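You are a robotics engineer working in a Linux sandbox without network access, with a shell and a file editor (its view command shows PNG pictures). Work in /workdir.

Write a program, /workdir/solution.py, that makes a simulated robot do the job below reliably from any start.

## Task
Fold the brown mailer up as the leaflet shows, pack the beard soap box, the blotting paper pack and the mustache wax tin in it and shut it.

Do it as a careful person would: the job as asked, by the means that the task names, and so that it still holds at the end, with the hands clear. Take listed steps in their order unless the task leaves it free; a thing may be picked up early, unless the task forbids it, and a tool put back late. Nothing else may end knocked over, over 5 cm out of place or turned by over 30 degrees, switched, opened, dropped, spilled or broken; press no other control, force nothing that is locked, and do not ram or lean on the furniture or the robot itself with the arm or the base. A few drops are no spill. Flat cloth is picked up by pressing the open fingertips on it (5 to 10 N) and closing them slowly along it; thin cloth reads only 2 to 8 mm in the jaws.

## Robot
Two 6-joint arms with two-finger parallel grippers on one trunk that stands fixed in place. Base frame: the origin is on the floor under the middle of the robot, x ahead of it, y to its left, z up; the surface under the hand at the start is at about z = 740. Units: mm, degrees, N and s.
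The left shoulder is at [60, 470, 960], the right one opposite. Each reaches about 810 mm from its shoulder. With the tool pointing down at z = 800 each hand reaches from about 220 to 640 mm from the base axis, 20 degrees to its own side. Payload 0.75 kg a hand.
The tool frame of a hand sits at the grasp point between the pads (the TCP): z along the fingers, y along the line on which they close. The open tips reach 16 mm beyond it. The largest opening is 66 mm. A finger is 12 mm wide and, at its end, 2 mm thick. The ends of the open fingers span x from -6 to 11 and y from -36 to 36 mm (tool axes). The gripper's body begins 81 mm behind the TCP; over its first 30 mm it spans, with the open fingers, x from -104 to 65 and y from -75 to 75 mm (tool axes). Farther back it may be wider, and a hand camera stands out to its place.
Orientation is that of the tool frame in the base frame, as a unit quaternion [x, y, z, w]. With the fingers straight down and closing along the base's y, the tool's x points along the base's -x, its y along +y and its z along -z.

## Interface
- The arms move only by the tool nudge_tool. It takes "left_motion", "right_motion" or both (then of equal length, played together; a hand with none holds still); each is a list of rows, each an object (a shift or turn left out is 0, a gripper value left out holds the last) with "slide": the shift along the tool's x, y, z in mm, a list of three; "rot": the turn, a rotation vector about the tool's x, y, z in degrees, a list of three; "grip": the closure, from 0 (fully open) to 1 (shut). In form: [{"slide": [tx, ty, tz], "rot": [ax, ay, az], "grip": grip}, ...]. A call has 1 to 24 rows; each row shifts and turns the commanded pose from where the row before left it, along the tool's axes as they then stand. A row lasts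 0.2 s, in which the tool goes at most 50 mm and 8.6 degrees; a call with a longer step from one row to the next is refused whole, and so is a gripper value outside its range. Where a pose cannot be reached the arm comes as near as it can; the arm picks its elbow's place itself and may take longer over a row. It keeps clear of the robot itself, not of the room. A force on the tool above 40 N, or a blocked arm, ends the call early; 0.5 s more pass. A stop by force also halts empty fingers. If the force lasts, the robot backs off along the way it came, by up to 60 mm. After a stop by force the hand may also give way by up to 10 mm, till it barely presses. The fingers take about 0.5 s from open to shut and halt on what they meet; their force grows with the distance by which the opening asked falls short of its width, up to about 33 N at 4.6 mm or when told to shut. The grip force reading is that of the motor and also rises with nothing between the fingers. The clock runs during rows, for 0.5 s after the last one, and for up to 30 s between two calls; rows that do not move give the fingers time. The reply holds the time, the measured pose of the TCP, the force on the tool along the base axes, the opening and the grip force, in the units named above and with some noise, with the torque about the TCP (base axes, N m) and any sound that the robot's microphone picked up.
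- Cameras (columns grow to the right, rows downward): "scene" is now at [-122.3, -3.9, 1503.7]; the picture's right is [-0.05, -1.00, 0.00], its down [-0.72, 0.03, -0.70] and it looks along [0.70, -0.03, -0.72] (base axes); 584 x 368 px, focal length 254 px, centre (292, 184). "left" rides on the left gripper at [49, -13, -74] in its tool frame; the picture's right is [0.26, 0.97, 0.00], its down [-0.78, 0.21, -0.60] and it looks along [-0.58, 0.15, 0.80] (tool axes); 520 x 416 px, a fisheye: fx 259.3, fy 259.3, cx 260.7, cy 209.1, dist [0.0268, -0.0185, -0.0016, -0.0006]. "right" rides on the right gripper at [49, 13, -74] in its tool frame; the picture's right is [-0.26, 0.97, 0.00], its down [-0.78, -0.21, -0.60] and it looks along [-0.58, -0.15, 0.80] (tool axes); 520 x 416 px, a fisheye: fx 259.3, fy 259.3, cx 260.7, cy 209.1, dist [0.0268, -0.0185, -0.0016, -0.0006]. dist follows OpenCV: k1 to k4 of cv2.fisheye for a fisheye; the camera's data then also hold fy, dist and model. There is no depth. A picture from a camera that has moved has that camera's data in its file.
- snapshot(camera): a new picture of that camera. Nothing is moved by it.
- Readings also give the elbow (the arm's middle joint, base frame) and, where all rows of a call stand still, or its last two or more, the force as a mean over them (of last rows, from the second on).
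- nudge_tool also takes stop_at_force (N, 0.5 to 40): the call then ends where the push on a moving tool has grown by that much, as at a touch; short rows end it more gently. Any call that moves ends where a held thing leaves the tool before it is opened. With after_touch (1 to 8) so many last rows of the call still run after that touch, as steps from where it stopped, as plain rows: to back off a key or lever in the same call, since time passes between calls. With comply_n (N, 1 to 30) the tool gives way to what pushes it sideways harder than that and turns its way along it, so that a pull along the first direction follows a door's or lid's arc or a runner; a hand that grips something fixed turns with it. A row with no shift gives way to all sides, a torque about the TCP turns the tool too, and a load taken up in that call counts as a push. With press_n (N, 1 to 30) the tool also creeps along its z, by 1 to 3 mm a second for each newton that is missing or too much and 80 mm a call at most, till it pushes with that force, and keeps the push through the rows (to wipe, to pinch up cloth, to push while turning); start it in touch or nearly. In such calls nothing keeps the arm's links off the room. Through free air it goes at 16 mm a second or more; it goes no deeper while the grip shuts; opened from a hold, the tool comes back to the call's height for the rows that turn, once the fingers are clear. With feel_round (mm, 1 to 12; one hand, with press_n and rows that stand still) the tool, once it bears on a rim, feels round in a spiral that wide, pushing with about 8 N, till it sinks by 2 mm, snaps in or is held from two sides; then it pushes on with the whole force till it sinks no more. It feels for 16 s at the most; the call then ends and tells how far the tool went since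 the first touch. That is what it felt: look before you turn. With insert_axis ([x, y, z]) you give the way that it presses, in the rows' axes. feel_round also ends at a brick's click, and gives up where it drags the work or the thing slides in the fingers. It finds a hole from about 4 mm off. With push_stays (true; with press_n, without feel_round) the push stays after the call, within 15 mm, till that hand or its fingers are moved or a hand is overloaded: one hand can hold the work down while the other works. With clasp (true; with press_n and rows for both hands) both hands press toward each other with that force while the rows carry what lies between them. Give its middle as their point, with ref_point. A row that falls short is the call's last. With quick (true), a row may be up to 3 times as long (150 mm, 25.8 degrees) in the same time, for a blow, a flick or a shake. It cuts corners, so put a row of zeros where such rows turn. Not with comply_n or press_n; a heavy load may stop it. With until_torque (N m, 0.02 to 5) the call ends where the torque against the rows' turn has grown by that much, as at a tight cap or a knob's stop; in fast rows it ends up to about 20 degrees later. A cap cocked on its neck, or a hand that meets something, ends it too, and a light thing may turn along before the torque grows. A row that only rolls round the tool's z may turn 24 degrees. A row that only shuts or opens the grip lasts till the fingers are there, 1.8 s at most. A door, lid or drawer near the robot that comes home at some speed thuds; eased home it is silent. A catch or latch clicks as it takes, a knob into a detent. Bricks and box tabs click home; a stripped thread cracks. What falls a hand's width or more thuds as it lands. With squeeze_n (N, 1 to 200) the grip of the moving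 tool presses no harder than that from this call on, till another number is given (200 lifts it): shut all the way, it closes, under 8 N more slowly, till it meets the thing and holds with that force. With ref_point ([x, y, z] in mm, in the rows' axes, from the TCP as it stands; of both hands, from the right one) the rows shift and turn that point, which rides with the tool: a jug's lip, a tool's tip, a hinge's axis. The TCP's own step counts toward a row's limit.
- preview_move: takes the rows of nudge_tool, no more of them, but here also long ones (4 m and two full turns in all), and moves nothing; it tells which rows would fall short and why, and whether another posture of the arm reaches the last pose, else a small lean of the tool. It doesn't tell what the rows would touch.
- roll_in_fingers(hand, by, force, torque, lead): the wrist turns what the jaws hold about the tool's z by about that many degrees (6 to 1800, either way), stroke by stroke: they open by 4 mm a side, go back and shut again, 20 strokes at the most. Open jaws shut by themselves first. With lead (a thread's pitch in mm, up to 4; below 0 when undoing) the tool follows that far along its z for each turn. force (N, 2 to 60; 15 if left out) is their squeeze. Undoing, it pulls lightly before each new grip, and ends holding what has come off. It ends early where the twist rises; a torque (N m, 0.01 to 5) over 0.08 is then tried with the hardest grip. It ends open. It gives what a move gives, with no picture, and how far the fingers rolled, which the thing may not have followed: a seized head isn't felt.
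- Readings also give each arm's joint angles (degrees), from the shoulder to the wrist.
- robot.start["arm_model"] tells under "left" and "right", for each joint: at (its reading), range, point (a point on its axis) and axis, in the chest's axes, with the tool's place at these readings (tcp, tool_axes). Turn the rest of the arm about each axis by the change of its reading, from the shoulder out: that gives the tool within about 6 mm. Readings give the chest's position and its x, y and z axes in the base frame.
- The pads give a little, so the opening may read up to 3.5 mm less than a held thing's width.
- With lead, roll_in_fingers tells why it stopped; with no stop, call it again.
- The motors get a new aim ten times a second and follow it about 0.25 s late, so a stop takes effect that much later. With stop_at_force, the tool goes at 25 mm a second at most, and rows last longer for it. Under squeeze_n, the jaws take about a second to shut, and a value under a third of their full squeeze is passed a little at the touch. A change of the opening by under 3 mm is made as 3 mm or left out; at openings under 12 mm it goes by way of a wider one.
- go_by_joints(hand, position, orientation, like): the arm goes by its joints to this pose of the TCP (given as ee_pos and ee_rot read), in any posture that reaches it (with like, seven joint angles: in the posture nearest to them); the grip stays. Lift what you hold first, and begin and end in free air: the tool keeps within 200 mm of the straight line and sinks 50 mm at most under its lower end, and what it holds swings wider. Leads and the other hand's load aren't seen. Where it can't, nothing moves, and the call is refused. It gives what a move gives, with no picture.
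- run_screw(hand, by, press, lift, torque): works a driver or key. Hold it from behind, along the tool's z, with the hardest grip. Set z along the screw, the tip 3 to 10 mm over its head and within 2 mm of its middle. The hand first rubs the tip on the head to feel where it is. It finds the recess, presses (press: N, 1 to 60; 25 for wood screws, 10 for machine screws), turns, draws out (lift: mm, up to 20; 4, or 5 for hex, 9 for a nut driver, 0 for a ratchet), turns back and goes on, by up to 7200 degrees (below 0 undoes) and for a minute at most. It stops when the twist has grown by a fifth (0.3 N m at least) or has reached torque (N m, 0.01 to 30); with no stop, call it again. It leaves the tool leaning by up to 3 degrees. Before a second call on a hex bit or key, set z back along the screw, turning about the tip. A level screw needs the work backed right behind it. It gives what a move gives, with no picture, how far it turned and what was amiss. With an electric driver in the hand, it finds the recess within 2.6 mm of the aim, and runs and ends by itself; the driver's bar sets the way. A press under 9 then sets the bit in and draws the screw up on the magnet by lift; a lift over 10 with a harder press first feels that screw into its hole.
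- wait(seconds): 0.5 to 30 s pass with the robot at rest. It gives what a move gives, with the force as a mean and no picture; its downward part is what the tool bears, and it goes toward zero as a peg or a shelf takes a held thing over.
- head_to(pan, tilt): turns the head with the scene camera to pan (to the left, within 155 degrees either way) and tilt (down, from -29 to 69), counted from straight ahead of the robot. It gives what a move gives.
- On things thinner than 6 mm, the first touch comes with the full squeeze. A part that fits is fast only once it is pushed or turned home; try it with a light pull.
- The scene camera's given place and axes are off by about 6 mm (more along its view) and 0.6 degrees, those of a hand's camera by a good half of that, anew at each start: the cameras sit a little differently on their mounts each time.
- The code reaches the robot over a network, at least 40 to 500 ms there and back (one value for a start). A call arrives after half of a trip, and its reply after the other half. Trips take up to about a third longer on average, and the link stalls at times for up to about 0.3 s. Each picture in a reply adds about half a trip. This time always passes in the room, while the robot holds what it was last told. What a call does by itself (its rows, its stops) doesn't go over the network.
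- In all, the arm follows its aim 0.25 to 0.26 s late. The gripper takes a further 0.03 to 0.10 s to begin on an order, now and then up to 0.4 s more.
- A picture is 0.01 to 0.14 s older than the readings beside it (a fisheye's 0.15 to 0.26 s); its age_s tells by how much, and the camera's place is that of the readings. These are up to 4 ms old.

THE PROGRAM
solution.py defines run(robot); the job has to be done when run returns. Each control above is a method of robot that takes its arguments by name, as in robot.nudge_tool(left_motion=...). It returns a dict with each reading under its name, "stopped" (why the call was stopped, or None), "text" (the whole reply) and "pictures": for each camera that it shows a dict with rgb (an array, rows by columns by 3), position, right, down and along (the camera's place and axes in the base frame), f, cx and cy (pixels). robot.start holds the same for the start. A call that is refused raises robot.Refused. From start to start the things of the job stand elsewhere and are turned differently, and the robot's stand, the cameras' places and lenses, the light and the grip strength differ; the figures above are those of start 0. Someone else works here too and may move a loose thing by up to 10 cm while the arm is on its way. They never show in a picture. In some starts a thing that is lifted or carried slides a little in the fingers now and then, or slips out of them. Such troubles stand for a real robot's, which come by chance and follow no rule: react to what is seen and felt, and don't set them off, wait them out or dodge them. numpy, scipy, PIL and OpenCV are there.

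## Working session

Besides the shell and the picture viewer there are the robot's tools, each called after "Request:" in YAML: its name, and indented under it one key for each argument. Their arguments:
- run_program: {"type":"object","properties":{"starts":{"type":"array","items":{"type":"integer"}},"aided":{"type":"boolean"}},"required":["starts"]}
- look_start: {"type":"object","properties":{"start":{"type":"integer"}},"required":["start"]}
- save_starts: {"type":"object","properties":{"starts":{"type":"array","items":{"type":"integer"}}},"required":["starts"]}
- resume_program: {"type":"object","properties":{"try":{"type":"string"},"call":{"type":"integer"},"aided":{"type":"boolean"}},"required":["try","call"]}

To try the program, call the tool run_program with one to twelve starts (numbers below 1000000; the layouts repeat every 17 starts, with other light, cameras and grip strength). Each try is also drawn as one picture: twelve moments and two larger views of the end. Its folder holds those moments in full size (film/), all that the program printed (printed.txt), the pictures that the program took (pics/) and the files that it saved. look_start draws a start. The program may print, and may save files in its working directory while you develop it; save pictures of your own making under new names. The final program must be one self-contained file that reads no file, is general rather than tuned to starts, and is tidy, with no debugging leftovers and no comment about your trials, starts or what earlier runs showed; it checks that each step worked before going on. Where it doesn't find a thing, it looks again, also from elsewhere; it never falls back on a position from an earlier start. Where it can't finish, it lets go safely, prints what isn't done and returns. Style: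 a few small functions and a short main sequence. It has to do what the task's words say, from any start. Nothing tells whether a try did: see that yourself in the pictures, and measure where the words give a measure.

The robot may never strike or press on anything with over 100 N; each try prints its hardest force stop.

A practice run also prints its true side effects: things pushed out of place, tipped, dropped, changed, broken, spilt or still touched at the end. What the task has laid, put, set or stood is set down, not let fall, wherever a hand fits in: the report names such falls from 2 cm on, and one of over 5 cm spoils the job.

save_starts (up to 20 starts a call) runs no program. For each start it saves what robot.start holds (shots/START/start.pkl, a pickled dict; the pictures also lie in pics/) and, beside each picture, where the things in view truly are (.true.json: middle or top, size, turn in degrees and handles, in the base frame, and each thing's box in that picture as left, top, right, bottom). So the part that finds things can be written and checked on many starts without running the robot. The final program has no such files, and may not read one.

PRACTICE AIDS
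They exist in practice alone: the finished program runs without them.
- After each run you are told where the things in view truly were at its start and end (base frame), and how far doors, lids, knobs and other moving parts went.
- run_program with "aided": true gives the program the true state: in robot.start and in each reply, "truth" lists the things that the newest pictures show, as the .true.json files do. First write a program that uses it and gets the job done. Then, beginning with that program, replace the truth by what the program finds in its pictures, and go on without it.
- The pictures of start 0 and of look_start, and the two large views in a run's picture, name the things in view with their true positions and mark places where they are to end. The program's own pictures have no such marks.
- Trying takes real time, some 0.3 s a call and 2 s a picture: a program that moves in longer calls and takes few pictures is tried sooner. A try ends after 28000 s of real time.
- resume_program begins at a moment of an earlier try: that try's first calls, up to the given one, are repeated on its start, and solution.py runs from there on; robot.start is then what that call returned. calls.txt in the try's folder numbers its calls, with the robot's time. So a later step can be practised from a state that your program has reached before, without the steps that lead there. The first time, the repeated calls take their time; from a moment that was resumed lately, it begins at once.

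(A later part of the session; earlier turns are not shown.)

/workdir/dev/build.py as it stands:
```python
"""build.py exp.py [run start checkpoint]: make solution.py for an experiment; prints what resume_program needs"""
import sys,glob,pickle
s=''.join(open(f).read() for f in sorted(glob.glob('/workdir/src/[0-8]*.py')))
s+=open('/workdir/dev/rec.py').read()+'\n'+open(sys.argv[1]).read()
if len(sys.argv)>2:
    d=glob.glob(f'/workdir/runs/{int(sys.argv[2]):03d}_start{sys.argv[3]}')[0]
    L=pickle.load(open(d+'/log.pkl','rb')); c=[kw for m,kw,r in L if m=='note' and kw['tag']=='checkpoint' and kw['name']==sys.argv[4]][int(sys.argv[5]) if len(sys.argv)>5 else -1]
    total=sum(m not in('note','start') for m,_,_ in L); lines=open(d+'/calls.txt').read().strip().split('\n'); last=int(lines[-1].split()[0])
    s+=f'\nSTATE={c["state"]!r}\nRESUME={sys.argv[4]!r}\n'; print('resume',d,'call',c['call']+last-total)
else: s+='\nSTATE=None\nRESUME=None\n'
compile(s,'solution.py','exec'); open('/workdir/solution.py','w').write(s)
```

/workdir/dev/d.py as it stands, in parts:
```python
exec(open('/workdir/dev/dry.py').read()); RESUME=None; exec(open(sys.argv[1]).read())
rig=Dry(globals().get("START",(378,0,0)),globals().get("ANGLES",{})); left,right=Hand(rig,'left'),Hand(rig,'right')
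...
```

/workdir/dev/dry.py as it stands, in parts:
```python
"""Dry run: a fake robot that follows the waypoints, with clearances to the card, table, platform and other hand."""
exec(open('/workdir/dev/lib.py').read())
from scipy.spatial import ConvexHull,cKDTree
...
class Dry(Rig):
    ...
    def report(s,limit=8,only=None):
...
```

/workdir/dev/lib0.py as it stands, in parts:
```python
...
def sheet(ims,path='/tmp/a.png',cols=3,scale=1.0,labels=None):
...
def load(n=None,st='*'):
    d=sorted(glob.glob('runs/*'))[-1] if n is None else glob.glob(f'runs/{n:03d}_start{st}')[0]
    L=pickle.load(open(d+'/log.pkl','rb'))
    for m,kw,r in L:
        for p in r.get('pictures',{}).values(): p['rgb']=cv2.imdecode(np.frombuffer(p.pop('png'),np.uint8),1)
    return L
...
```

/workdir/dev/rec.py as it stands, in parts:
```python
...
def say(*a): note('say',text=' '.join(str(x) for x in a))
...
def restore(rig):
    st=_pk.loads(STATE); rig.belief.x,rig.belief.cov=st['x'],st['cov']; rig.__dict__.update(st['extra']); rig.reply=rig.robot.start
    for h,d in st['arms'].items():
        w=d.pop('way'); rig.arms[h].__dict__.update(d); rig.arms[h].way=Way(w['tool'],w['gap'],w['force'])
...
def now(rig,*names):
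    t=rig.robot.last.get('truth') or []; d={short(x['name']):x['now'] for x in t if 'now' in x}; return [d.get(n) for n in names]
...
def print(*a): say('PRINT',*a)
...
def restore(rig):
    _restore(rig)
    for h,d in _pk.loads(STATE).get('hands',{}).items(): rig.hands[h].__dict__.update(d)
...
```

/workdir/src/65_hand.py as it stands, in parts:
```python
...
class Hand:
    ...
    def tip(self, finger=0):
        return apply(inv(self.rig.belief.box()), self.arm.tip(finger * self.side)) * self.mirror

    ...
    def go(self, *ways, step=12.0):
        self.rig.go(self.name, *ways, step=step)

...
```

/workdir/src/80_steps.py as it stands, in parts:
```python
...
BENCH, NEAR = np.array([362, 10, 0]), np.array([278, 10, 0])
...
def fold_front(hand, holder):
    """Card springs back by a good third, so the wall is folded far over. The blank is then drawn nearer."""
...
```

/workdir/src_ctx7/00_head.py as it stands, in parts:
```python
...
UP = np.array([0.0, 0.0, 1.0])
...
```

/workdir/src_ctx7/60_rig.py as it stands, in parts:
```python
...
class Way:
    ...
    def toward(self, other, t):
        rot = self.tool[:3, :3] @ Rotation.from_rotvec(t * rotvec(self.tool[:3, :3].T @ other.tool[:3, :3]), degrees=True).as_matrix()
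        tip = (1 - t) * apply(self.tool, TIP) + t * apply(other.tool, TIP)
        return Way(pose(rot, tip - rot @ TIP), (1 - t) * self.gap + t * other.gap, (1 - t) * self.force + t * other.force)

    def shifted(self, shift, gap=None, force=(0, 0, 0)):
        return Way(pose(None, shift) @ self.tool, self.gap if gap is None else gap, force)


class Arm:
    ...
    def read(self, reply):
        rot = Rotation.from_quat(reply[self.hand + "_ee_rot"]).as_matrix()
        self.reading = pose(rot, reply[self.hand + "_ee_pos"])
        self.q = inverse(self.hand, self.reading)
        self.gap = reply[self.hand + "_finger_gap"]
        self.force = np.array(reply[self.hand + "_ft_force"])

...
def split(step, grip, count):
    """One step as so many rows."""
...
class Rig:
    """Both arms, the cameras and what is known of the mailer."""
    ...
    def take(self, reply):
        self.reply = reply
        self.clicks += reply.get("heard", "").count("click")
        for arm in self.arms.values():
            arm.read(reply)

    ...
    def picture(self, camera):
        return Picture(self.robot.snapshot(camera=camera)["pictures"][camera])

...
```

View /tmp/a.png

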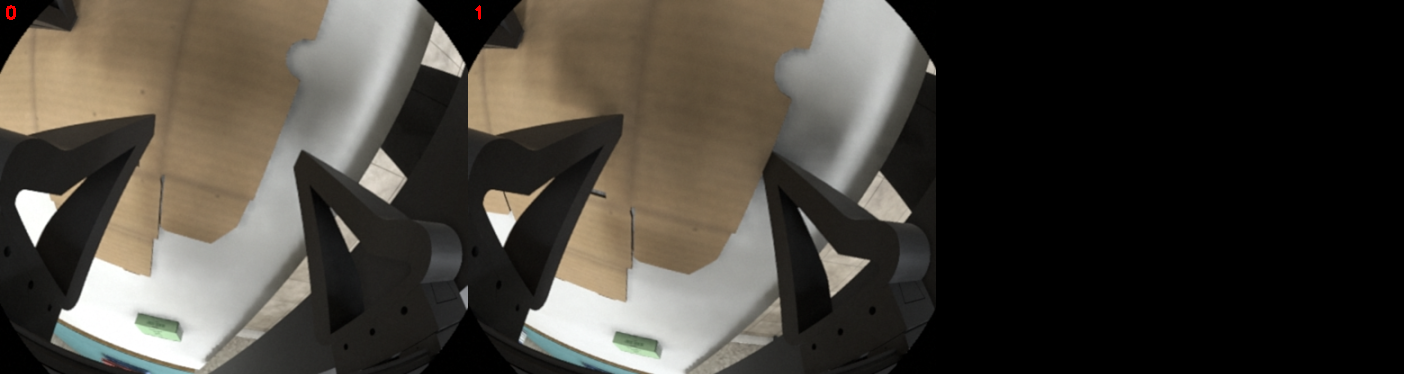

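```bash
cd /workdir && python3 - <<'E'
import sys; sys.path.insert(0,'dev')
from lib0 import *
for run in (46,):
  L=load(run,17); C=[(m,kw,r) for m,kw,r in L if m=='nudge_tool']
  for m,kw,r in C[-3:]:
    for h in kw: print(h,[(np.round(x['slide'],1).tolist(),np.round(x['rot'],1).tolist()) for x in kw[h]])
  print(r['text'][:1200])
L=load(45,17)
for m,kw,r in L:
    if r.get('stopped'):
        for h in kw: print(h,[(np.round(x['slide'],1).tolist(),np.round(x['rot'],1).tolist()) for x in kw[h]])
        break
E
```

```text
left_motion [([-2.0, -6.8, 0.1], [0.5, -0.0, -0.3]), ([-2.0, -6.8, 0.2], [0.5, -0.0, -0.3])]
right_motion [([1.6, -3.6, 2.1], [0.4, -0.1, -0.2]), ([1.6, -3.6, 2.1], [0.4, -0.1, -0.2])]
left_motion [([-2.0, -6.6, 0.2], [0.5, -0.0, -0.3]), ([-2.1, -6.6, 0.2], [0.5, -0.0, -0.3])]
right_motion [([1.6, -3.5, 2.0], [0.4, -0.1, -0.2]), ([1.6, -3.5, 2.1], [0.4, -0.1, -0.2])]
left_motion [([4.1, -4.7, -14.9], [0.6, 1.1, -0.3])]
right_motion [([0.0, 0.0, 0.0], [0.0, 0.0, 0.0])]
time: 426.2
left_ee_pos: [279.1, 46.0, 760.1]
left_ee_rot: [0.709, -0.701, 0.054, -0.054]
left_ft_force: [2.2, 0.5, 2.8]
left_torque: [0.01, 0.06, -0.06]
left_finger_gap: 65.8
left_grip_force: 0.1
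left_joint angles: [66.0, 39.6, 0.0, 91.1, -11.0, 46.3, 164.0]
left_elbow: [156.0, 253.0, 1153.0]
right_ee_pos: [375.9, -4.3, 755.1]
right_ee_rot: [0.657, 0.716, 0.059, -0.23]
right_ft_force: [0.4, 1.6, 0.4]
right_torque: [0.02, 0.08, 0.02]
right_finger_gap: 0.0
right_grip_force: 0.1
right_joint angles: [46.7, 53.9, 0.0, 67.5, 32.6, 56.2, 113.8]
right_elbow: [249.8, -268.1, 1088.1]
left joints allow a turn about the tool's z of: [340.0, -10.0]
right joints allow a turn about the tool's z of: [60.0, -290.0]
chest position: [-0.1, 0.1, 959.9]
chest axes: [[1.0, 0.0, 0.0], [0.0, 1.0, 0.0], [0.0, 0.0, 1.0]]
head pan, tilt: [0.0, 55.0]
stops so far: 1, the hardest at 40 N
stopped in row 1 (right hand): the force on the tool passed its limit at 40 N (the readings are from after the stop); the commanded pose is now the measured one
left_motion [([4.2, -4.7, -17.3], [0.4, 1.2, -0.5]), ([-0.0, -1.1, -3.5], [0.0, -0.0, -0.0]), ([-0.0, -1.3, -3.4], [0.0, -0.0, -0.0]), ([-0.1, -1.5, -3.4], [0.1, -0.0, -0.0]), ([-0.1, -1.7, -3.3], [0.1, -0.0, -0.0]), ([-0.1, -1.9, -3.2], [0.1, -0.0, -0.0]), ([-0.1, -2.1, -3.1], [0.1, -0.0, -0.0]), ([-0.1, -2.2, -3.0], [0.1, -0.0, -0.0])]
right_motion [([0.0, 0.0, 0.0], [0.0, 0.0, 0.0]), ([0.0, 0.0, 0.0], [0.0, 0.0, 0.0]), ([0.0, 0.0, 0.0], [0.0, 0.0, 0.0]), ([0.0, 0.0, 0.0], [0.0, 0.0, 0.0]), ([0.0, 0.0, 0.0], [0.0, 0.0, 0.0]), ([0.0, 0.0, 0.0], [0.0, 0.0, 0.0]), ([0.0, 0.0, 0.0], [0.0, 0.0, 0.0]), ([0.0, 0.0, 0.0], [0.0, 0.0, 0.0])]
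```

```bash
cd /workdir && ls runs/046_start17/film; python3 - <<'E'
import sys; sys.path.insert(0,'dev')
from lib0 import *
f=sorted(glob.glob('runs/046_start17/film/*.png'))
ims=[cv2.imread(x)[:,:,::-1][110:290,200:460] for x in f[-2:]]
sheet(ims,'/tmp/a.png',2,scale=2.4,labels=[x.split('/')[-1] for x in f[-2:]])
E
cat > /tmp/e.py <<'E'
exec(open('/workdir/dev/dry.py').read())
rig=Dry(BENCH,{'back':17,'lid':13}); l,r=rig.hands.values(); rig.label='front'; fold_front(l,r); rig.report(30)
E
python3 /tmp/e.py | tr ',' '\n' | grep -E "other|platform|leaflet|reach"
```

```text
00_0s.png
01_28s.png
02_54s.png
03_76s.png
04_97s.png
05_127s.png
06_151s.png
07_190s.png
08_240s.png
09_295s.png
10_369s.png
11_426s.png
front [0-297] l: reach 467 j2 38 roll -8..31 bend 35..59 twist -78..161 r: reach 536 j2 53 roll 31..38 bend 50..66 twist -71..124
     l:eye/other+25 -16@209
 r:rail/other+25 3@189
 l:rail/platform 12@149
 l:f-/other+25 -1@216
 r:eye/other+25 -20@209
 l:tip-/other+25 18@205
 r:f+/other+25 19@205
 l:stalk/other+25 4@209
 r:stalk/other+25 3@209
 l:tip+/other+25 19@209
 r:tip-/other+25 19@209
 r:f-/other+25 19@209
```

View /tmp/a.png

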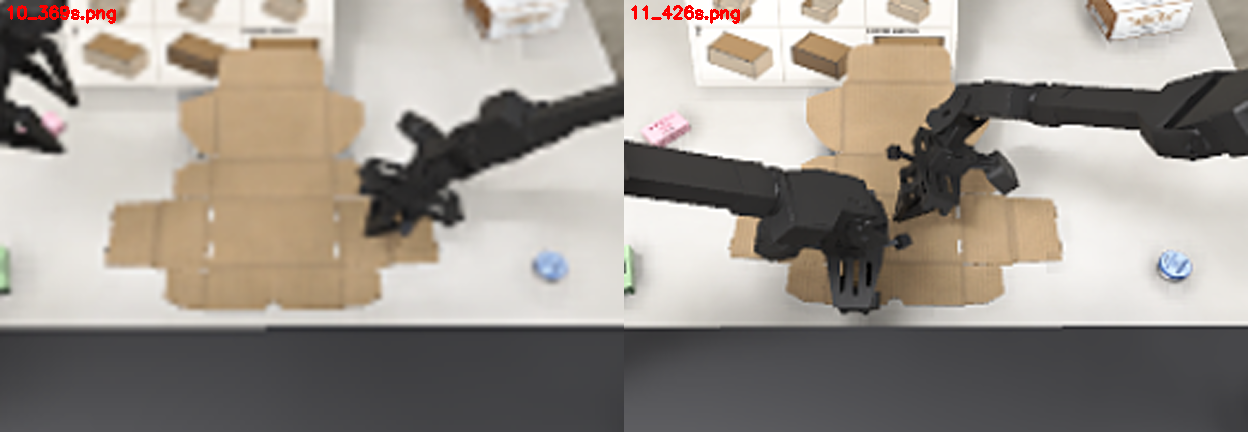

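```bash
cd /workdir && cat > dev/e22.py <<'E'
_push=push
def push(hand,holder,ways,step=8.0):
    _push(hand,holder,ways,step); rig=hand.rig
    for k in range(12):
        rig.take(rig.robot.nudge_tool(left_motion=[{'slide':[0,0,-2.0]}])); say(k,now(rig,'front','back'),hand.tip(1),hand.arm.force,holder.tip(),holder.arm.force,rig.reply['stopped'])
        if k%3==2: rig.picture('left')
        if rig.reply['stopped']: break
    raise KeyError
def main(robot):
    rig=Rig(robot); restore(rig); l,r=rig.hands.values(); fold_front(l,r)
E
python3 dev/build.py dev/e22.py 45 17 "bring the blank to 362"
```

```text
resume /workdir/runs/045_start17 call 285
```

Request:
resume_program:
  try: "runs/045_start17"
  call: 285
  aided: true

```text
start 17: the program ran to its end; ended at 423 s after 36 calls; force stops 1, the hardest at 40 N; side effects: none; picture: runs/047_start17/film.png
truly, at the start (base frame, mm): brown mailer middle [321.0, 63.0, 741.0], turned -73.0 degrees; beard soap box middle [294.0, 372.0, 750.0], turned -165.0 degrees; brown mailer inside top [324.0, 64.0, 743.0], turned -73.0 degrees; blotting paper pack middle [563.0, 300.0, 749.0], turned 128.0 degrees; mustache wax tin middle [278.0, -213.0, 749.0], turned -14.0 degrees; brown mailer left back ear middle [369.0, 198.0, 741.0], turned to 0.0 degrees (shut 90.0, open 0.0); brown mailer left lid wing middle [456.0, 215.0, 741.0], turned to 0.0 degrees (shut 90.0, open 0.0); brown mailer left inner wall middle [263.0, 249.0, 741.0], turned to 0.0 degrees (shut 90.0, open 0.0); brown mailer left wall top middle [273.0, 216.0, 741.0], turned to 0.0 degrees (shut 90.0, open 0.0); brown mailer left outer wall middle [284.0, 182.0, 741.0], turned to -0.0 degrees (shut 90.0, open 0.0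); brown mailer right front ear middle [272.0, -72.0, 741.0], turned to -0.0 degrees (shut 90.0, open 0.0); brown mailer front wall middle [237.0, 37.0, 741.0], turned to 0.0 degrees (shut 90.0, open 0.0); brown mailer right outer wall middle [358.0, -56.0, 741.0], turned to -0.0 degrees (shut 90.0, open 0.0); brown mailer back wall middle [405.0, 89.0, 741.0], turned to -0.0 degrees (shut 90.0, open 0.0); brown mailer lid middle [487.0, 115.0, 741.0], turned to -0.0 degrees (shut 90.0, open 0.0); brown mailer right wall top middle [368.0, -90.0, 741.0], turned to 0.0 degrees (shut 90.0, open 0.0)
truly, at the end (base frame, mm): brown mailer middle [367.0, 6.0, 741.0], turned -90.0 degrees; beard soap box middle [294.0, 372.0, 750.0], turned -165.0 degrees; brown mailer inside top [371.0, 6.0, 743.0], turned -90.0 degrees; blotting paper pack middle [545.0, 359.0, 749.0], turned 134.0 degrees; mustache wax tin middle [301.0, -365.0, 749.0], turned -40.0 degrees; brown mailer front wall middle [279.0, 6.0, 742.0], turned to 0.1 degrees (shut 90.0, open 0.0); brown mailer left front ear middle [281.0, 121.0, 742.0], turned to 0.2 degrees (shut 90.0, open 0.0); brown mailer back wall middle [454.0, 5.0, 751.0], turned to 16.7 degrees (shut 90.0, open 0.0); brown mailer right outer wall middle [367.0, -119.0, 742.0], turned to 0.4 degrees (shut 90.0, open 0.0); brown mailer left outer wall middle [368.0, 131.0, 742.0], turned to 0.2 degrees (shut 90.0, open 0.0); brown mailer right back ear middle [452.0, -110.0, 750.0], turned to 0.0 degrees (shut 90.0, open 0.0); brown mailer left back ear middle [453.0, 120.0, 750.0], turned to 0.0 degrees (shut 90.0, open 0.0); brown mailer right front ear middle [280.0, -109.0, 742.0], turned to 0.0 degrees (shut 90.0, open 0.0); brown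 mailer left wall top middle [368.0, 165.0, 742.0], turned to 0.3 degrees (shut 90.0, open 0.0); brown mailer right wall top middle [367.0, -154.0, 742.0], turned to 0.1 degrees (shut 90.0, open 0.0); brown mailer lid middle [532.0, 5.0, 787.0], turned to 13.0 degrees (shut 90.0, open 0.0)
truly, parts that move: brown mailer left back ear turns from 90 (shut) to 0 (open) degrees: 0 at the start, 0 to 0 on the way, 0 at the end; brown mailer left lid wing turns from 90 (shut) to 0 (open) degrees: 0 at the start, 0 to 0.8 on the way, 0.8 at the end; brown mailer left inner wall turns from 90 (shut) to 0 (open) degrees: 0 at the start, 0 to 0 on the way, -0 at the end; brown mailer left wall top turns from 90 (shut) to 0 (open) degrees: 0 at the start, 0 to 0.4 on the way, 0.3 at the end; brown mailer left outer wall turns from 90 (shut) to 0 (open) degrees: -0 at the start, -0 to 0.2 on the way, 0.2 at the end; brown mailer right front ear turns from 90 (shut) to 0 (open) degrees: -0 at the start, -0 to -0 on the way, 0 at the end; brown mailer front wall turns from 90 (shut) to 0 (open) degrees: 0 at the start, 0 to 0.2 on the way, 0.1 at the end; brown mailer right outer wall turns from 90 (shut) to 0 (open) degrees: -0 at the start, -0 to 0.4 on the way, 0.4 at the end
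```

```bash
cd /workdir && dev/ss 47 17 | cut -c1-190
```

```text
/workdir/runs/047_start17
[1] shares 0.87 0.81 err [ 0.3 -0.2 -0.5]
[2] ERR ['main:1710', 'fold_front:1075', 'pry:1046', 'stroke:1032', 'push:1703', 'push:998', '_move:1593', 'move:715', 'play:741'] Unfinished('a move was stopped: stopped in row 4 (right han
```

```bash
cd /workdir && cat > dev/e22.py <<'E'
def push(hand,holder,ways,step=8.0):
    rig=hand.rig; a=hand.arm.way; w=ways[0]; rest=holder.arm.way
    def show(t): say(t,now(rig,'front','back'),hand.tip(1),hand.arm.force,holder.tip(),holder.arm.force,[x['centre'] for x in rig.robot.last['truth'] if x['name']=='brown mailer'])
    show('start'); say(rest.force)
    for f in (2,4,6,7,0):
        holder.go(rest.shifted(0*UP,force=rest.force[2]*UP-(f,0,0))); show(f'brace {f}')
    for t in np.linspace(0.2,1,7):
        hand.go(a.toward(w,t)); show(f'push {t:.1f}')
    for k in range(12):
        rig.take(rig.robot.nudge_tool(left_motion=[{'slide':[0,0,-2.0]}])); show(k)
        if rig.reply['stopped']: break
    raise KeyError
def main(robot):
    rig=Rig(robot); restore(rig); l,r=rig.hands.values(); fold_front(l,r)
E
python3 dev/build.py dev/e22.py 45 17 "bring the blank to 362"
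```

```text
resume /workdir/runs/045_start17 call 285
```

Request:
resume_program:
  try: "runs/045_start17"
  call: 285
  aided: true

```text
start 17: the program ran to its end; ended at 440 s after 59 calls; force stops 0; side effects: worder box is still touched; picture: runs/048_start17/film.png
truly, at the start (base frame, mm): brown mailer middle [321.0, 63.0, 741.0], turned -73.0 degrees; beard soap box middle [294.0, 372.0, 750.0], turned -165.0 degrees; brown mailer inside top [324.0, 64.0, 743.0], turned -73.0 degrees; blotting paper pack middle [563.0, 300.0, 749.0], turned 128.0 degrees; mustache wax tin middle [278.0, -213.0, 749.0], turned -14.0 degrees; brown mailer left back ear middle [369.0, 198.0, 741.0], turned to 0.0 degrees (shut 90.0, open 0.0); brown mailer left lid wing middle [456.0, 215.0, 741.0], turned to 0.0 degrees (shut 90.0, open 0.0); brown mailer left inner wall middle [263.0, 249.0, 741.0], turned to 0.0 degrees (shut 90.0, open 0.0); brown mailer left wall top middle [273.0, 216.0, 741.0], turned to 0.0 degrees (shut 90.0, open 0.0); brown mailer left outer wall middle [284.0, 182.0, 741.0], turned to -0.0 degrees (shut 90.0, open 0.0); brown mailer right front ear middle [272.0, -72.0, 741.0], turned to -0.0 degrees (shut 90.0, open 0.0); brown mailer front wall middle [237.0, 37.0, 741.0], turned to 0.0 degrees (shut 90.0, open 0.0); brown mailer right outer wall middle [358.0, -56.0, 741.0], turned to -0.0 degrees (shut 90.0, open 0.0); brown mailer back wall middle [405.0, 89.0, 741.0], turned to -0.0 degrees (shut 90.0, open 0.0); brown mailer lid middle [487.0, 115.0, 741.0], turned to -0.0 degrees (shut 90.0, open 0.0); brown mailer right wall top middle [368.0, -90.0, 741.0], turned to 0.0 degrees (shut 90.0, open 0.0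)
truly, at the end (base frame, mm): brown mailer middle [376.0, 2.0, 741.0], turned -95.0 degrees; beard soap box middle [294.0, 372.0, 750.0], turned -165.0 degrees; brown mailer inside top [380.0, 2.0, 743.0], turned -95.0 degrees; blotting paper pack middle [545.0, 359.0, 749.0], turned 134.0 degrees; mustache wax tin middle [301.0, -365.0, 749.0], turned -40.0 degrees; brown mailer front wall middle [289.0, 9.0, 747.0], turned to 9.7 degrees (shut 90.0, open 0.0); brown mailer left front ear middle [300.0, 124.0, 747.0], turned to 0.3 degrees (shut 90.0, open 0.0); brown mailer back wall middle [463.0, -5.0, 751.0], turned to 17.1 degrees (shut 90.0, open 0.0); brown mailer right outer wall middle [366.0, -122.0, 742.0], turned to 0.7 degrees (shut 90.0, open 0.0); brown mailer left outer wall middle [387.0, 127.0, 742.0], turned to 0.6 degrees (shut 90.0, open 0.0); brown mailer right back ear middle [452.0, -119.0, 750.0], turned to 0.0 degrees (shut 90.0, open 0.0); brown mailer left back ear middle [471.0, 110.0, 750.0], turned to 0.0 degrees (shut 90.0, open 0.0); brown mailer right front ear middle [281.0, -105.0, 747.0], turned to 0.1 degrees (shut 90.0, open 0.0); brown mailer left wall top middle [389.0, 161.0, 742.0], turned to 0.2 degrees (shut 90.0, open 0.0); brown mailer right wall top middle [363.0, -157.0, 742.0], turned to -0.0 degrees (shut 90.0, open 0.0); brown mailer lid middle [540.0, -11.0, 788.0], turned to 13.1 degrees (shut 90.0, open 0.0)
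truly, parts that move: brown mailer left back ear turns from 90 (shut) to 0 (open) degrees: 0 at the start, 0 to 0 on the way, 0 at the end; brown mailer left lid wing turns from 90 (shut) to 0 (open) degrees: 0 at the start, 0 to 0.8 on the way, 0.8 at the end; brown mailer left inner wall turns from 90 (shut) to 0 (open) degrees: 0 at the start, 0 to 0 on the way, -0 at the end; brown mailer left wall top turns from 90 (shut) to 0 (open) degrees: 0 at the start, 0 to 0.4 on the way, 0.2 at the end; brown mailer left outer wall turns from 90 (shut) to 0 (open) degrees: -0 at the start, -0 to 0.6 on the way, 0.6 at the end; brown mailer right front ear turns from 90 (shut) to 0 (open) degrees: -0 at the start, -0 to 0.1 on the way, 0.1 at the end; brown mailer front wall turns from 90 (shut) to 0 (open) degrees: 0 at the start, 0 to 9.7 on the way, 9.7 at the end; brown mailer right outer wall turns from 90 (shut) to 0 (open) degrees: -0 at the start, -0 to 0.8 on the way, 0.7 at the end
```

```bash
cd /workdir && dev/ss 48 17 | cut -c1-190
```

```text
/workdir/runs/048_start17
[1] shares 0.88 0.81 err [ 0.4  0.1 -0.5]
[2] start [0.2, 16.3] [-119.9   41.5   -0.8] [-5.4  3.7  6.2] [11.9  0.5  4.4] [ 0.7  0.9 21.2] [[363.0, 5.0, 741.0]]
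[2] [  0.    0.  -15.6]
[2] brace 2 [0.2, 16.3] [-119.9   41.4   -0.8] [-5.1  2.8  8.1] [11.9  0.6  4.5] [ 1.9  0.6 21.4] [[363.0, 5.0, 741.0]]
[2] brace 4 [0.2, 16.3] [-119.9   41.4   -0.8] [-5.4  3.4  8.8] [11.8  0.7  4.5] [ 4.5  0.9 20. ] [[363.0, 5.0, 741.0]]
[2] brace 6 [0.2, 16.3] [-119.9   41.5   -0.7] [-4.2  2.3  8.6] [11.3  0.9  4.6] [ 4.7 -0.4 22.3] [[362.0, 5.0, 741.0]]
[2] brace 7 [0.1, 16.3] [-119.9   41.4   -0.7] [-4.   2.   7.6] [11.3  0.8  4.9] [ 5.9  0.3 19.8] [[362.0, 5.0, 741.0]]
[2] brace 0 [0.2, 16.3] [-119.7   41.4   -0.9] [-4.9  2.1  6.8] [11.4  0.8  4.6] [-0.8 -1.5 26.2] [[362.0, 5.0, 741.0]]
[2] push 0.2 [0.2, 16.3] [-119.6   41.5   -0.8] [-5.9  2.7  4.9] [11.4  0.7  4.5] [-0.6 -1.  25.6] [[362.0, 5.0, 741.0]]
[2] push 0.3 [0.2, 16.3] [-119.5   41.4   -0.9] [-8.7  2.6  6.5] [11.4  0.7  4.5] [-1.9 -1.4 25.3] [[362.0, 5.0, 741.0]]
[2] push 0.5 [0.2, 16.3] [-119.3   41.5   -0.8] [-11.5   3.7   8.4] [11.5  0.7  4.5] [-1.4 -2.  24.8] [[362.0, 5.0, 741.0]]
[2] push 0.6 [0.2, 16.3] [-119.2   41.5   -0.8] [-14.2   4.5   6.8] [11.6  0.8  4.5] [-0.5 -1.5 25.5] [[362.0, 5.0, 741.0]]
[2] push 0.7 [0.2, 16.3] [-119.2   41.5   -0.8] [-14.1   2.7   7. ] [11.6  0.8  4.5] [-0.6 -1.4 24.5] [[362.0, 5.0, 741.0]]
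[2] push 0.9 [0.2, 16.3] [-118.8   41.7   -0.8] [-16.    3.   10.5] [12.   0.8  4.5] [-0.4 -0.7 24.4] [[363.0, 5.0, 741.0]]
[2] push 1.0 [0.2, 16.3] [-118.    41.6   -0.9] [-16.1   2.2  11.4] [12.7  1.2  4.4] [-0.4 -0.9 23.1] [[364.0, 5.0, 741.0]]
[2] 0 [0.2, 16.3] [-117.6   41.6   -0.8] [-14.2   0.4  -0.4] [13.1  1.3  4.5] [ 1.7 -0.6 28.2] [[364.0, 4.0, 741.0]]
[2] 1 [0.1, 17.1] [-103.4   47.5   -0.8] [-11.    2.5   2. ] [21.4  5.9  4.6] [ 2.6  0.2 21.8] [[375.0, 2.0, 741.0]]
[2] 2 [0.1, 17.1] [-103.3   47.5   -0.8] [-10.4   0.4   0. ] [21.5  6.   4.6] [ 2.2  0.4 21.9] [[375.0, 2.0, 741.0]]
[2] 3 [0.1, 17.1] [-103.2   47.7   -0.7] [-9.1 -0.7 -1.9] [21.6  6.   4.6] [ 3.9  0.1 21.2] [[375.0, 2.0, 741.0]]
[2] 4 [0.2, 17.1] [-102.8   48.    -0.4] [-8.1 -1.8 -2.4] [22.   6.   4.6] [ 3.9  0.9 21.2] [[376.0, 2.0, 741.0]]
[2] 5 [0.4, 17.1] [-102.4   48.4   -0.3] [-5.8 -4.1 -2.9] [22.1  5.9  4.6] [ 3.9  2.  21.1] [[376.0, 2.0, 741.0]]
[2] 6 [2.7, 17.1] [-102.2   48.7    2.2] [-5.8 -4.7 -3.4] [22.2  5.8  4.6] [ 4.7  1.6 21.1] [[376.0, 2.0, 741.0]]
[2] 7 [4.1, 17.1] [-101.9   48.9    3.7] [-6.2 -4.7 -3.3] [22.3  5.8  4.6] [ 4.4  2.2 20.6] [[376.0, 2.0, 741.0]]
[2] 8 [5.6, 17.1] [-101.9   49.     5.5] [-5.8 -5.1 -2.5] [22.4  5.8  4.6] [ 3.8  1.  20.5] [[376.0, 2.0, 741.0]]
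[2] 9 [7.3, 17.1] [-101.6   49.6    7.8] [-4.5 -4.4 -3.6] [22.4  5.8  4.6] [ 3.7  2.3 21.8] [[376.0, 2.0, 741.0]]
[2] 10 [8.5, 17.1] [-101.4   49.7    9. ] [-3.7 -5.4 -4.9] [22.5  5.8  4.6] [ 3.   0.9 21.6] [[376.0, 2.0, 741.0]]
[2] 11 [9.7, 17.1] [-101.    50.    10.6] [-4.6 -4.6 -4.1] [22.5  5.8  4.6] [ 1.8  0.9 22. ] [[376.0, 2.0, 741.0]]
[2] ERR ['main:1714', 'fold_front:1075', 'pry:1046', 'stroke:1032', 'push:1712'] KeyError()
```

```bash
cd /workdir && for s in 19 27; do dev/ss 45 $s | cut -c1-170 | sed -n '/T rolled left/,$p'; done; dev/ss 45 19 | cut -c1-170 | sed -n '/T fold in the right/,/T fold in the left/p'
```

```text
[69] T rolled left
[69] 90 70 110 90 90 90 83 | want [-8 86 10] off [-3.8 -3.2  0.7] gap 8 F [-4  6  6] [ 0  0 23]
[69] 90 74 106 90 90 90 83 | want [-8 86 10] off [-4.1 -3.  -0.3] gap 8 F [ 3 -3 29] [ 0  1 21]
[69] 90 76 104 90 90 90 83 | want [-8 86 10] off [-3.9 -3.1  0.1] gap 24 F [-1  1  0] [ 0 -1 22]
[69] 90 77 104 90 90 90 83 | want [-8 89 30] off [-6.6 -3.7 -1.8] gap 8 F [ 1 -5  0] [ 0  0 23]
[69] 90 77 103 90 90 89 83 | want [-8 89 30] off [-7.8 -3.  -2.5] gap 8 F [  6 -12  23] [ 2  3 19]
[69] 90 76 103 90 90 89 83 | want [-8 89 30] off [-3.5  1.4 -1.5] gap 24 F [ 1 -1 -3] [ 0  2 21]
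[69] 90 77 104 90 90 90 83 | want [-8 89 20] off [-6.2 -1.5 -2. ] gap 8 F [-2  0  2] [ 1  1 21]
[69] SOUND heard: click, click
[69] 90 81 100 90 89 89 84 | want [-8 89 20] off [-5.9 -1.9 -3.1] gap 8 F [ 2 -5 32] [ 1  2 21]
[69] 90 80 99 90 90 89 86 | want [-8 89 20] off [-5.2 -1.  -2.8] gap 24 F [0 1 1] [ 0  1 22]
[72] shares 0.92 0.67 0.82 err [1.1 0.  0.1]
[72] T roll the left wall
[72] 90 80 99 - 90 89 88 | want [-28  87  69] off [1.  1.2 0.7] gap 14 F [-4  3 13] [-4  3 13]
[72] 90 80 99 - 90 89 87 | want [-28  87  69] off [0.8 1.9 0.2] gap 14 F [-4  3 19] [-4  3 19]
[72] 90 80 99 - 90 89 83 | want [-28  87  69] off [-0.2  3.6 -1.9] gap 14 F [-4  2 32] [-4  2 32]
[75] shares 0.9 0.5 0.59 err [-2.1 -0.9  1.3]
[75] T seat the left wall
[75] 90 80 99 90 - 89 88 | want [-28  87  70] off [ 0.1  0.8 -0.3] gap 14 F [-1  1 12] [-1  1 12]
[75] 90 80 99 90 - 89 86 | want [-28  87  70] off [-0.7  2.5 -1.8] gap 14 F [-1  0 19] [-1  0 19]
[75] 90 80 99 90 - 89 83 | want [-28  87  70] off [-2.3  3.8 -3.7] gap 14 F [-3  2 29] [-3  2 29]
[78] shares 0.88 0.44 0.4 err [-4.6 -0.9  1.4]
[78] T seat the left wall
[78] ERR ['main:1699', 'job:1558', 'fold_up:1540', 'achieve:1517'] Unfinished('could not seat the left wall')
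[69] T rolled left
[69] 90 69 111 90 90 90 85 | want [-8 86 10] off [-1.4 -1.1 -0. ] gap 8 F [-2  5  9] [ 1 -1 22]
[69] SOUND heard: click, click
[69] 90 81 99 90 90 90 87 | want [-8 86 10] off [-1.9 -1.7 -2.3] gap 8 F [ 3 -4 29] [ 1  0 19]
[69] 90 82 98 90 90 90 88 | want [-8 86 10] off [-1.7 -1.3 -1.7] gap 24 F [0 2 1] [-1 -2 21]
[72] shares 0.92 0.78 0.78 err [ 2.7 -0.1  0.1]
[72] T roll the left wall
[72] 90 82 98 - - 90 88 | want [-28  87  71] off [ 1.2 -1.3  2.3] gap 14 F [-1  2 11] [-1  2 11]
[72] 90 82 98 - - 90 86 | want [-28  87  71] off [1.6 0.4 0.4] gap 14 F [-1  1 21] [-1  1 21]
[72] 90 83 96 - - 90 87 | want [-28  87  71] off [-1.9  4.4 -4.6] gap 14 F [ 0  0 29] [ 0  0 29]
[75] shares 0.92 0.8 0.81 err [ 2.4  0.1 -0.9]
[75] T seat the left wall
[75] 90 83 96 90 - 90 88 | want [-28  87  71] off [ 1.5 -1.2  2.3] gap 14 F [-2  3 11] [-2  3 11]
[75] 90 83 96 90 - 90 86 | want [-28  87  71] off [0.2 0.2 0.9] gap 14 F [-2  3 19] [-2  3 19]
[75] 90 83 96 90 - 90 84 | want [-28  87  71] off [-0.7  1.7 -1.2] gap 14 F [-5  4 33] [-5  4 33]
[78] shares 0.82 0.64 0.67 err [ 0.8 -0.8  0.3]
[78] T seat the left wall
[78] ERR ['main:1699', 'job:1558', 'fold_up:1540', 'achieve:1517'] Unfinished('could not seat the left wall')
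[61] T fold in the right ears
[63] shares 0.81 0.85 err [0.4 0.7 0.5]
[63] 150 80 | want [32 57 20] off [ 0.5 -0.3 -0.3] gap 0 F [-2  2  2] [ 1  0 10]
[63] 89 80 | want [ 19 104  21] off [-1.4  0.1 -3.6] gap 0 F [-2  1  2] [1 2 9]
[63] 89 91 13 | want [ 47 122 125] off [-0.7 -0.5  0.4] gap 0 F [ 4 -1 -2] [1 1 9]
[63] 89 91 13 | want [ 47 122 125] off [-0.7 -0.5  0.4] gap 0 F [ 4 -1 -2] [1 1 9]
[63] 160 90 | want [-32  57  20] off [-5.  -3.  -2.2] gap 0 F [-1  2  1] [ 0 -1 13]
[63] 94 90 | want [-19 104  21] off [-0.8 -1.2 -1.8] gap 0 F [ 2 -1 -2] [ 1  0 10]
[66] shares 0.87 0.76 0.85 err [ 0.6  0.7 -0.1]
[66] T fold in the left ears
```

```bash
cd /workdir && grep -n "def seat_side" -A22 src_ctx6/80_steps.py; grep -ln "seat" runs/0[23]*/solution.py | head -20; for r in $(grep -l "seat_side" runs/0[23]*/solution.py | head -4 | sed 's/runs.\(...\).*/\1/'); do dev/ss $((10#$r)) 15 | cut -c1-160 | tail -12; done
```

```text
280:def seat_side(rig, hand):
281-    """Bear on the top of a side wall until its tabs are home."""
282-    WATCH[:] = [f"{hand.name} {n}" for n in ("outer", "top", "inner", "front ear", "back ear")] + ["front", "back"]
283-    way = hand.way(np.array([-28, 87, 72]), (-90, 10, 90), 14)
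284-    hand.swing(way.shifted(50 * UP))
285-    hand.go(way.shifted(4 * UP))
286-    rig.settle(hand.name)
287-    rig.feel(hand.name, way, 3.0)
288-    for force in (12, 20, 30):
289-        rig.press(hand.name, force)
290-        watch(hand, hand)
291-    rig.pause(3)
292-    watch(hand, hand)
293-    hand.leave((0, 0, 60))
294-    survey(rig)
295-    mark(rig, 'seated ' + hand.name)
296-
297-
298-# ---------------------------------------------------------------- shutting
299-
300-def fold_tuck(hand, holder):
301-    """Take the tuck flap by its corner and turn it about its crease."""
302-    upright = hand.rig.belief.angles()
runs/038_start15/solution.py
runs/039_start15/solution.py
[11] T side right Louter 52 Ltop 53 Linner 63 Router 90 Rtop 70 Rinner 109 RfrontE 90 RbackE 90 | box 376 -15 741 -5 0 bel [375.9 -14.2  -4.9] F [ 3 -1  0] [2 1
[11] 90 70 108 90 90 91 88 | want [-28  87  68] off [-1.1  1.1 -0.9] gap 14 F [-1  0  7] [-1  0  7]
[11] 90 70 108 90 90 91 88 | want [-28  87  68] off [-0.7  0.2 -1. ] gap 14 F [ 0  1 11] [ 0 -1 11]
[11] 90 70 108 90 90 91 88 | want [-28  87  68] off [-0.6  0.4 -1.1] gap 14 F [-2  2 16] [-2 -2 16]
[11] 90 70 108 90 90 91 88 | want [-28  87  68] off [-0.6  0.3 -1.1] gap 14 F [-1  2 19] [-1 -2 19]
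[11] 90 70 108 90 90 91 88 | want [-28  87  68] off [-0.5  0.4 -1.1] gap 14 F [ 0 -1 24] [ 0  1 24]
[11] 90 70 108 90 90 91 88 | want [-28  87  68] off [-0.4  0.4 -1.2] gap 14 F [-1  0 30] [-1  0 30]
[11] 90 70 107 90 90 91 88 | want [-28  87  68] off [-0.4  0.5 -1.3] gap 14 F [ 1 -1 32] [ 1  1 32]
[11] 90 71 107 90 90 91 88 | want [-28  87  68] off [-0.4  0.5 -1.3] gap 14 F [ 1 -1 33] [ 1  1 33]
[12] JUMPED
[12] shares 0.87
[13] T seated right Louter 51 Ltop 53 Linner 63 Router 90 Rtop 70 Rinner 108 RfrontE 90 RbackE 90 | box 373 -23 741 -5 0 bel [373.1 -22.9  -5. ] F [1 0 0] [3 2 
[-1] SOUND heard: click, click
[-1] shut [89.8, 80.7, 99.6] grip 24.3 8.5 tip [-8.9 87.4 36.3] F [ 1.1 -2.1 -0.5]
[-1] down 33 [90.0, 80.7, 99.6] grip 23.6 8.5 tip [-8.7 87.2 35.9] F [-0.2  0.4 16.6]
[-1] down 30 [90.3, 80.7, 99.6] grip 23.6 8.5 tip [-8.6 86.9 35.7] F [-3.   2.8 23.8]
[-1] down 26 [90.3, 80.8, 99.6] grip 23.9 8.5 tip [-8.3 86.8 34.2] F [-4.8  4.6 25.8]
[-1] down 22 [90.0, 81.1, 99.3] grip 23.9 8.5 tip [-8.  87.1 30.8] F [-2.4  2.6 27. ]
[-1] down 18 [90.0, 81.4, 99.0] grip 23.9 8.7 tip [-7.6 87.2 22.9] F [ 0.8 -1.  27.4]
[-1] down 14 [89.9, 81.8, 98.6] grip 23.3 8.5 tip [-7.6 87.2 19.2] F [-1.   0.1 26.6]
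[-1] relax [90.0, 81.9, 98.5] grip 23.7 8.5 tip [-7.8 87.1 19. ] F [-2.3  2.8 14.8]
[-1] open [89.6, 81.7, 97.5] grip 0.0 20.5 tip [-9.2 88.9 12.6] F [0.3 0.3 0.9]
[-1] open+10 [89.6, 81.7, 97.5] grip 0.2 20.5 tip [-9.5 89.7 10.9] F [-0.8  1.2  0.6]
[0] T opened front 90 back 88 Louter 90 Ltop 82 Linner 98 LfrontE 90 LbackE 90 RfrontE 97 RbackE 89 | box 363 -35 742 -2 0 bel [361.9 -29.5  -0.8] F [-1  1  1] 
```

```bash
cd /workdir && for r in 36 37 39 40 41; do ls -d runs/0${r}_*; dev/ss $r 15 2>/dev/null | cut -c1-150 | grep -B7 "T seated" | head -24; done; grep -n "def press" -A12 src_ctx6/60_rig.py
```

```text
runs/036_start15
runs/037_start15
runs/039_start15
runs/040_start15
[8] T side right Louter 90 Ltop 80 Router 90 Rtop 80 Rinner 99 RfrontE 90 RbackE 90 | box 363 -30 741 -1 0 bel [361.6 -27.3  -0.8] F [ 2 -2  0] [2 0 0
[8] 90 80 99 90 90 90 89 | want [-28  87  66] off [ 0.4  0.9 -0.3] gap 14 F [ 0  0 11] [ 0  0 11]
[8] 90 81 98 90 90 90 89 | want [-28  87  66] off [ 0.4  0.3 -0.3] gap 14 F [ 1 -1 19] [ 1  1 19]
[8] 90 86 93 90 90 90 89 | want [-28  87  66] off [ 0.6  1.9 -0.7] gap 14 F [ 1 -2 30] [ 1  2 30]
[8] 90 89 92 90 90 90 89 | want [-28  87  66] off [ 0.6  2.2 -0.8] gap 14 F [ 2 -2 31] [ 2  2 31]
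[9] JUMPED
[9] shares 0.88
[10] T seated right Louter 90 Ltop 80 Router 90 Rtop 88 Rinner 91 RfrontE 90 RbackE 90 | box 359 -40 741 -1 0 bel [358.7 -39.7  -0.9] F [0 0 0] [3 2 1
runs/041_start15
182:    def press(self, hand, force):
183-        """Bear down with a hand that touches, until it reads about that force."""
184-        arm = self.arms[hand]
185-        for _ in range(5):
186-            if arm.force[2] > force - 1.5:
187-                break
188-            self.go(hand, arm.way.shifted(0 * UP, force=arm.way.force - 0.5 * (force - arm.force[2]) * UP))
189-
190-    def grip(self, hand, gap):
191-        """Move the fingers alone. Returns the opening that they reach."""
192-        arm = self.arms[hand]
193-        arm.way = arm.way.shifted(0 * UP, gap, arm.way.force)
194-        self.take(self.robot.nudge_tool(**{hand + "_motion": [{"grip": 1 - gap / OPENING}]}))
```

```bash
cd /workdir && cat >> dev/lib.py <<'E'
def surveys(run,st):
    """the logged surveys: note, pictures, the label of the state that follows"""
    L=load(run,st); out=[]
    for i,(m,kw,r) in enumerate(L):
        if m=='note' and kw['tag']=='survey':
            P=[p for m2,_,r2 in L[i-len(kw['names']):i] for p in r2['pictures'].values()]
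            lab=next((k['label'] for m2,k,_ in L[i:] if m2=='note' and k['tag']=='state'),'')
            out.append((kw,P,lab))
    return out
E
python3 - <<'E'
exec(open('dev/lib.py').read())
S=surveys(45,19); print([(i,len(P),lab[:18]) for i,(k,P,lab) in enumerate(S)])
ims=[]
for i in (9,13,15,17):
    k,P,lab=S[i]; ims+=[P[0]['rgb'][60:270,170:430].repeat(2,0).repeat(2,1)[:416,:520]]+[p['rgb'] for p in P[1:]]
sheet(ims,cols=3,scale=0.8)
E
```

```text
[(0, 3, 'clear the bench'), (1, 3, 'bring the blank to'), (2, 3, 'bring the blank to'), (3, 2, 'lift the lid'), (4, 3, 'lift the lid'), (5, 2, 'lift the lid'), (6, 3, 'lift the lid'), (7, 3, 'bring the blank to'), (8, 2, 'raise the front wa'), (9, 3, 'raise the front wa'), (10, 2, 'raise the back wal'), (11, 3, 'raise the back wal'), (12, 2, 'fold in the right '), (13, 3, 'fold in the right '), (14, 2, 'fold in the left e'), (15, 3, 'fold in the left e'), (16, 2, 'raised left'), (17, 3, 'roll the left wall'), (18, 3, 'seat the left wall'), (19, 3, 'seat the left wall')]
```

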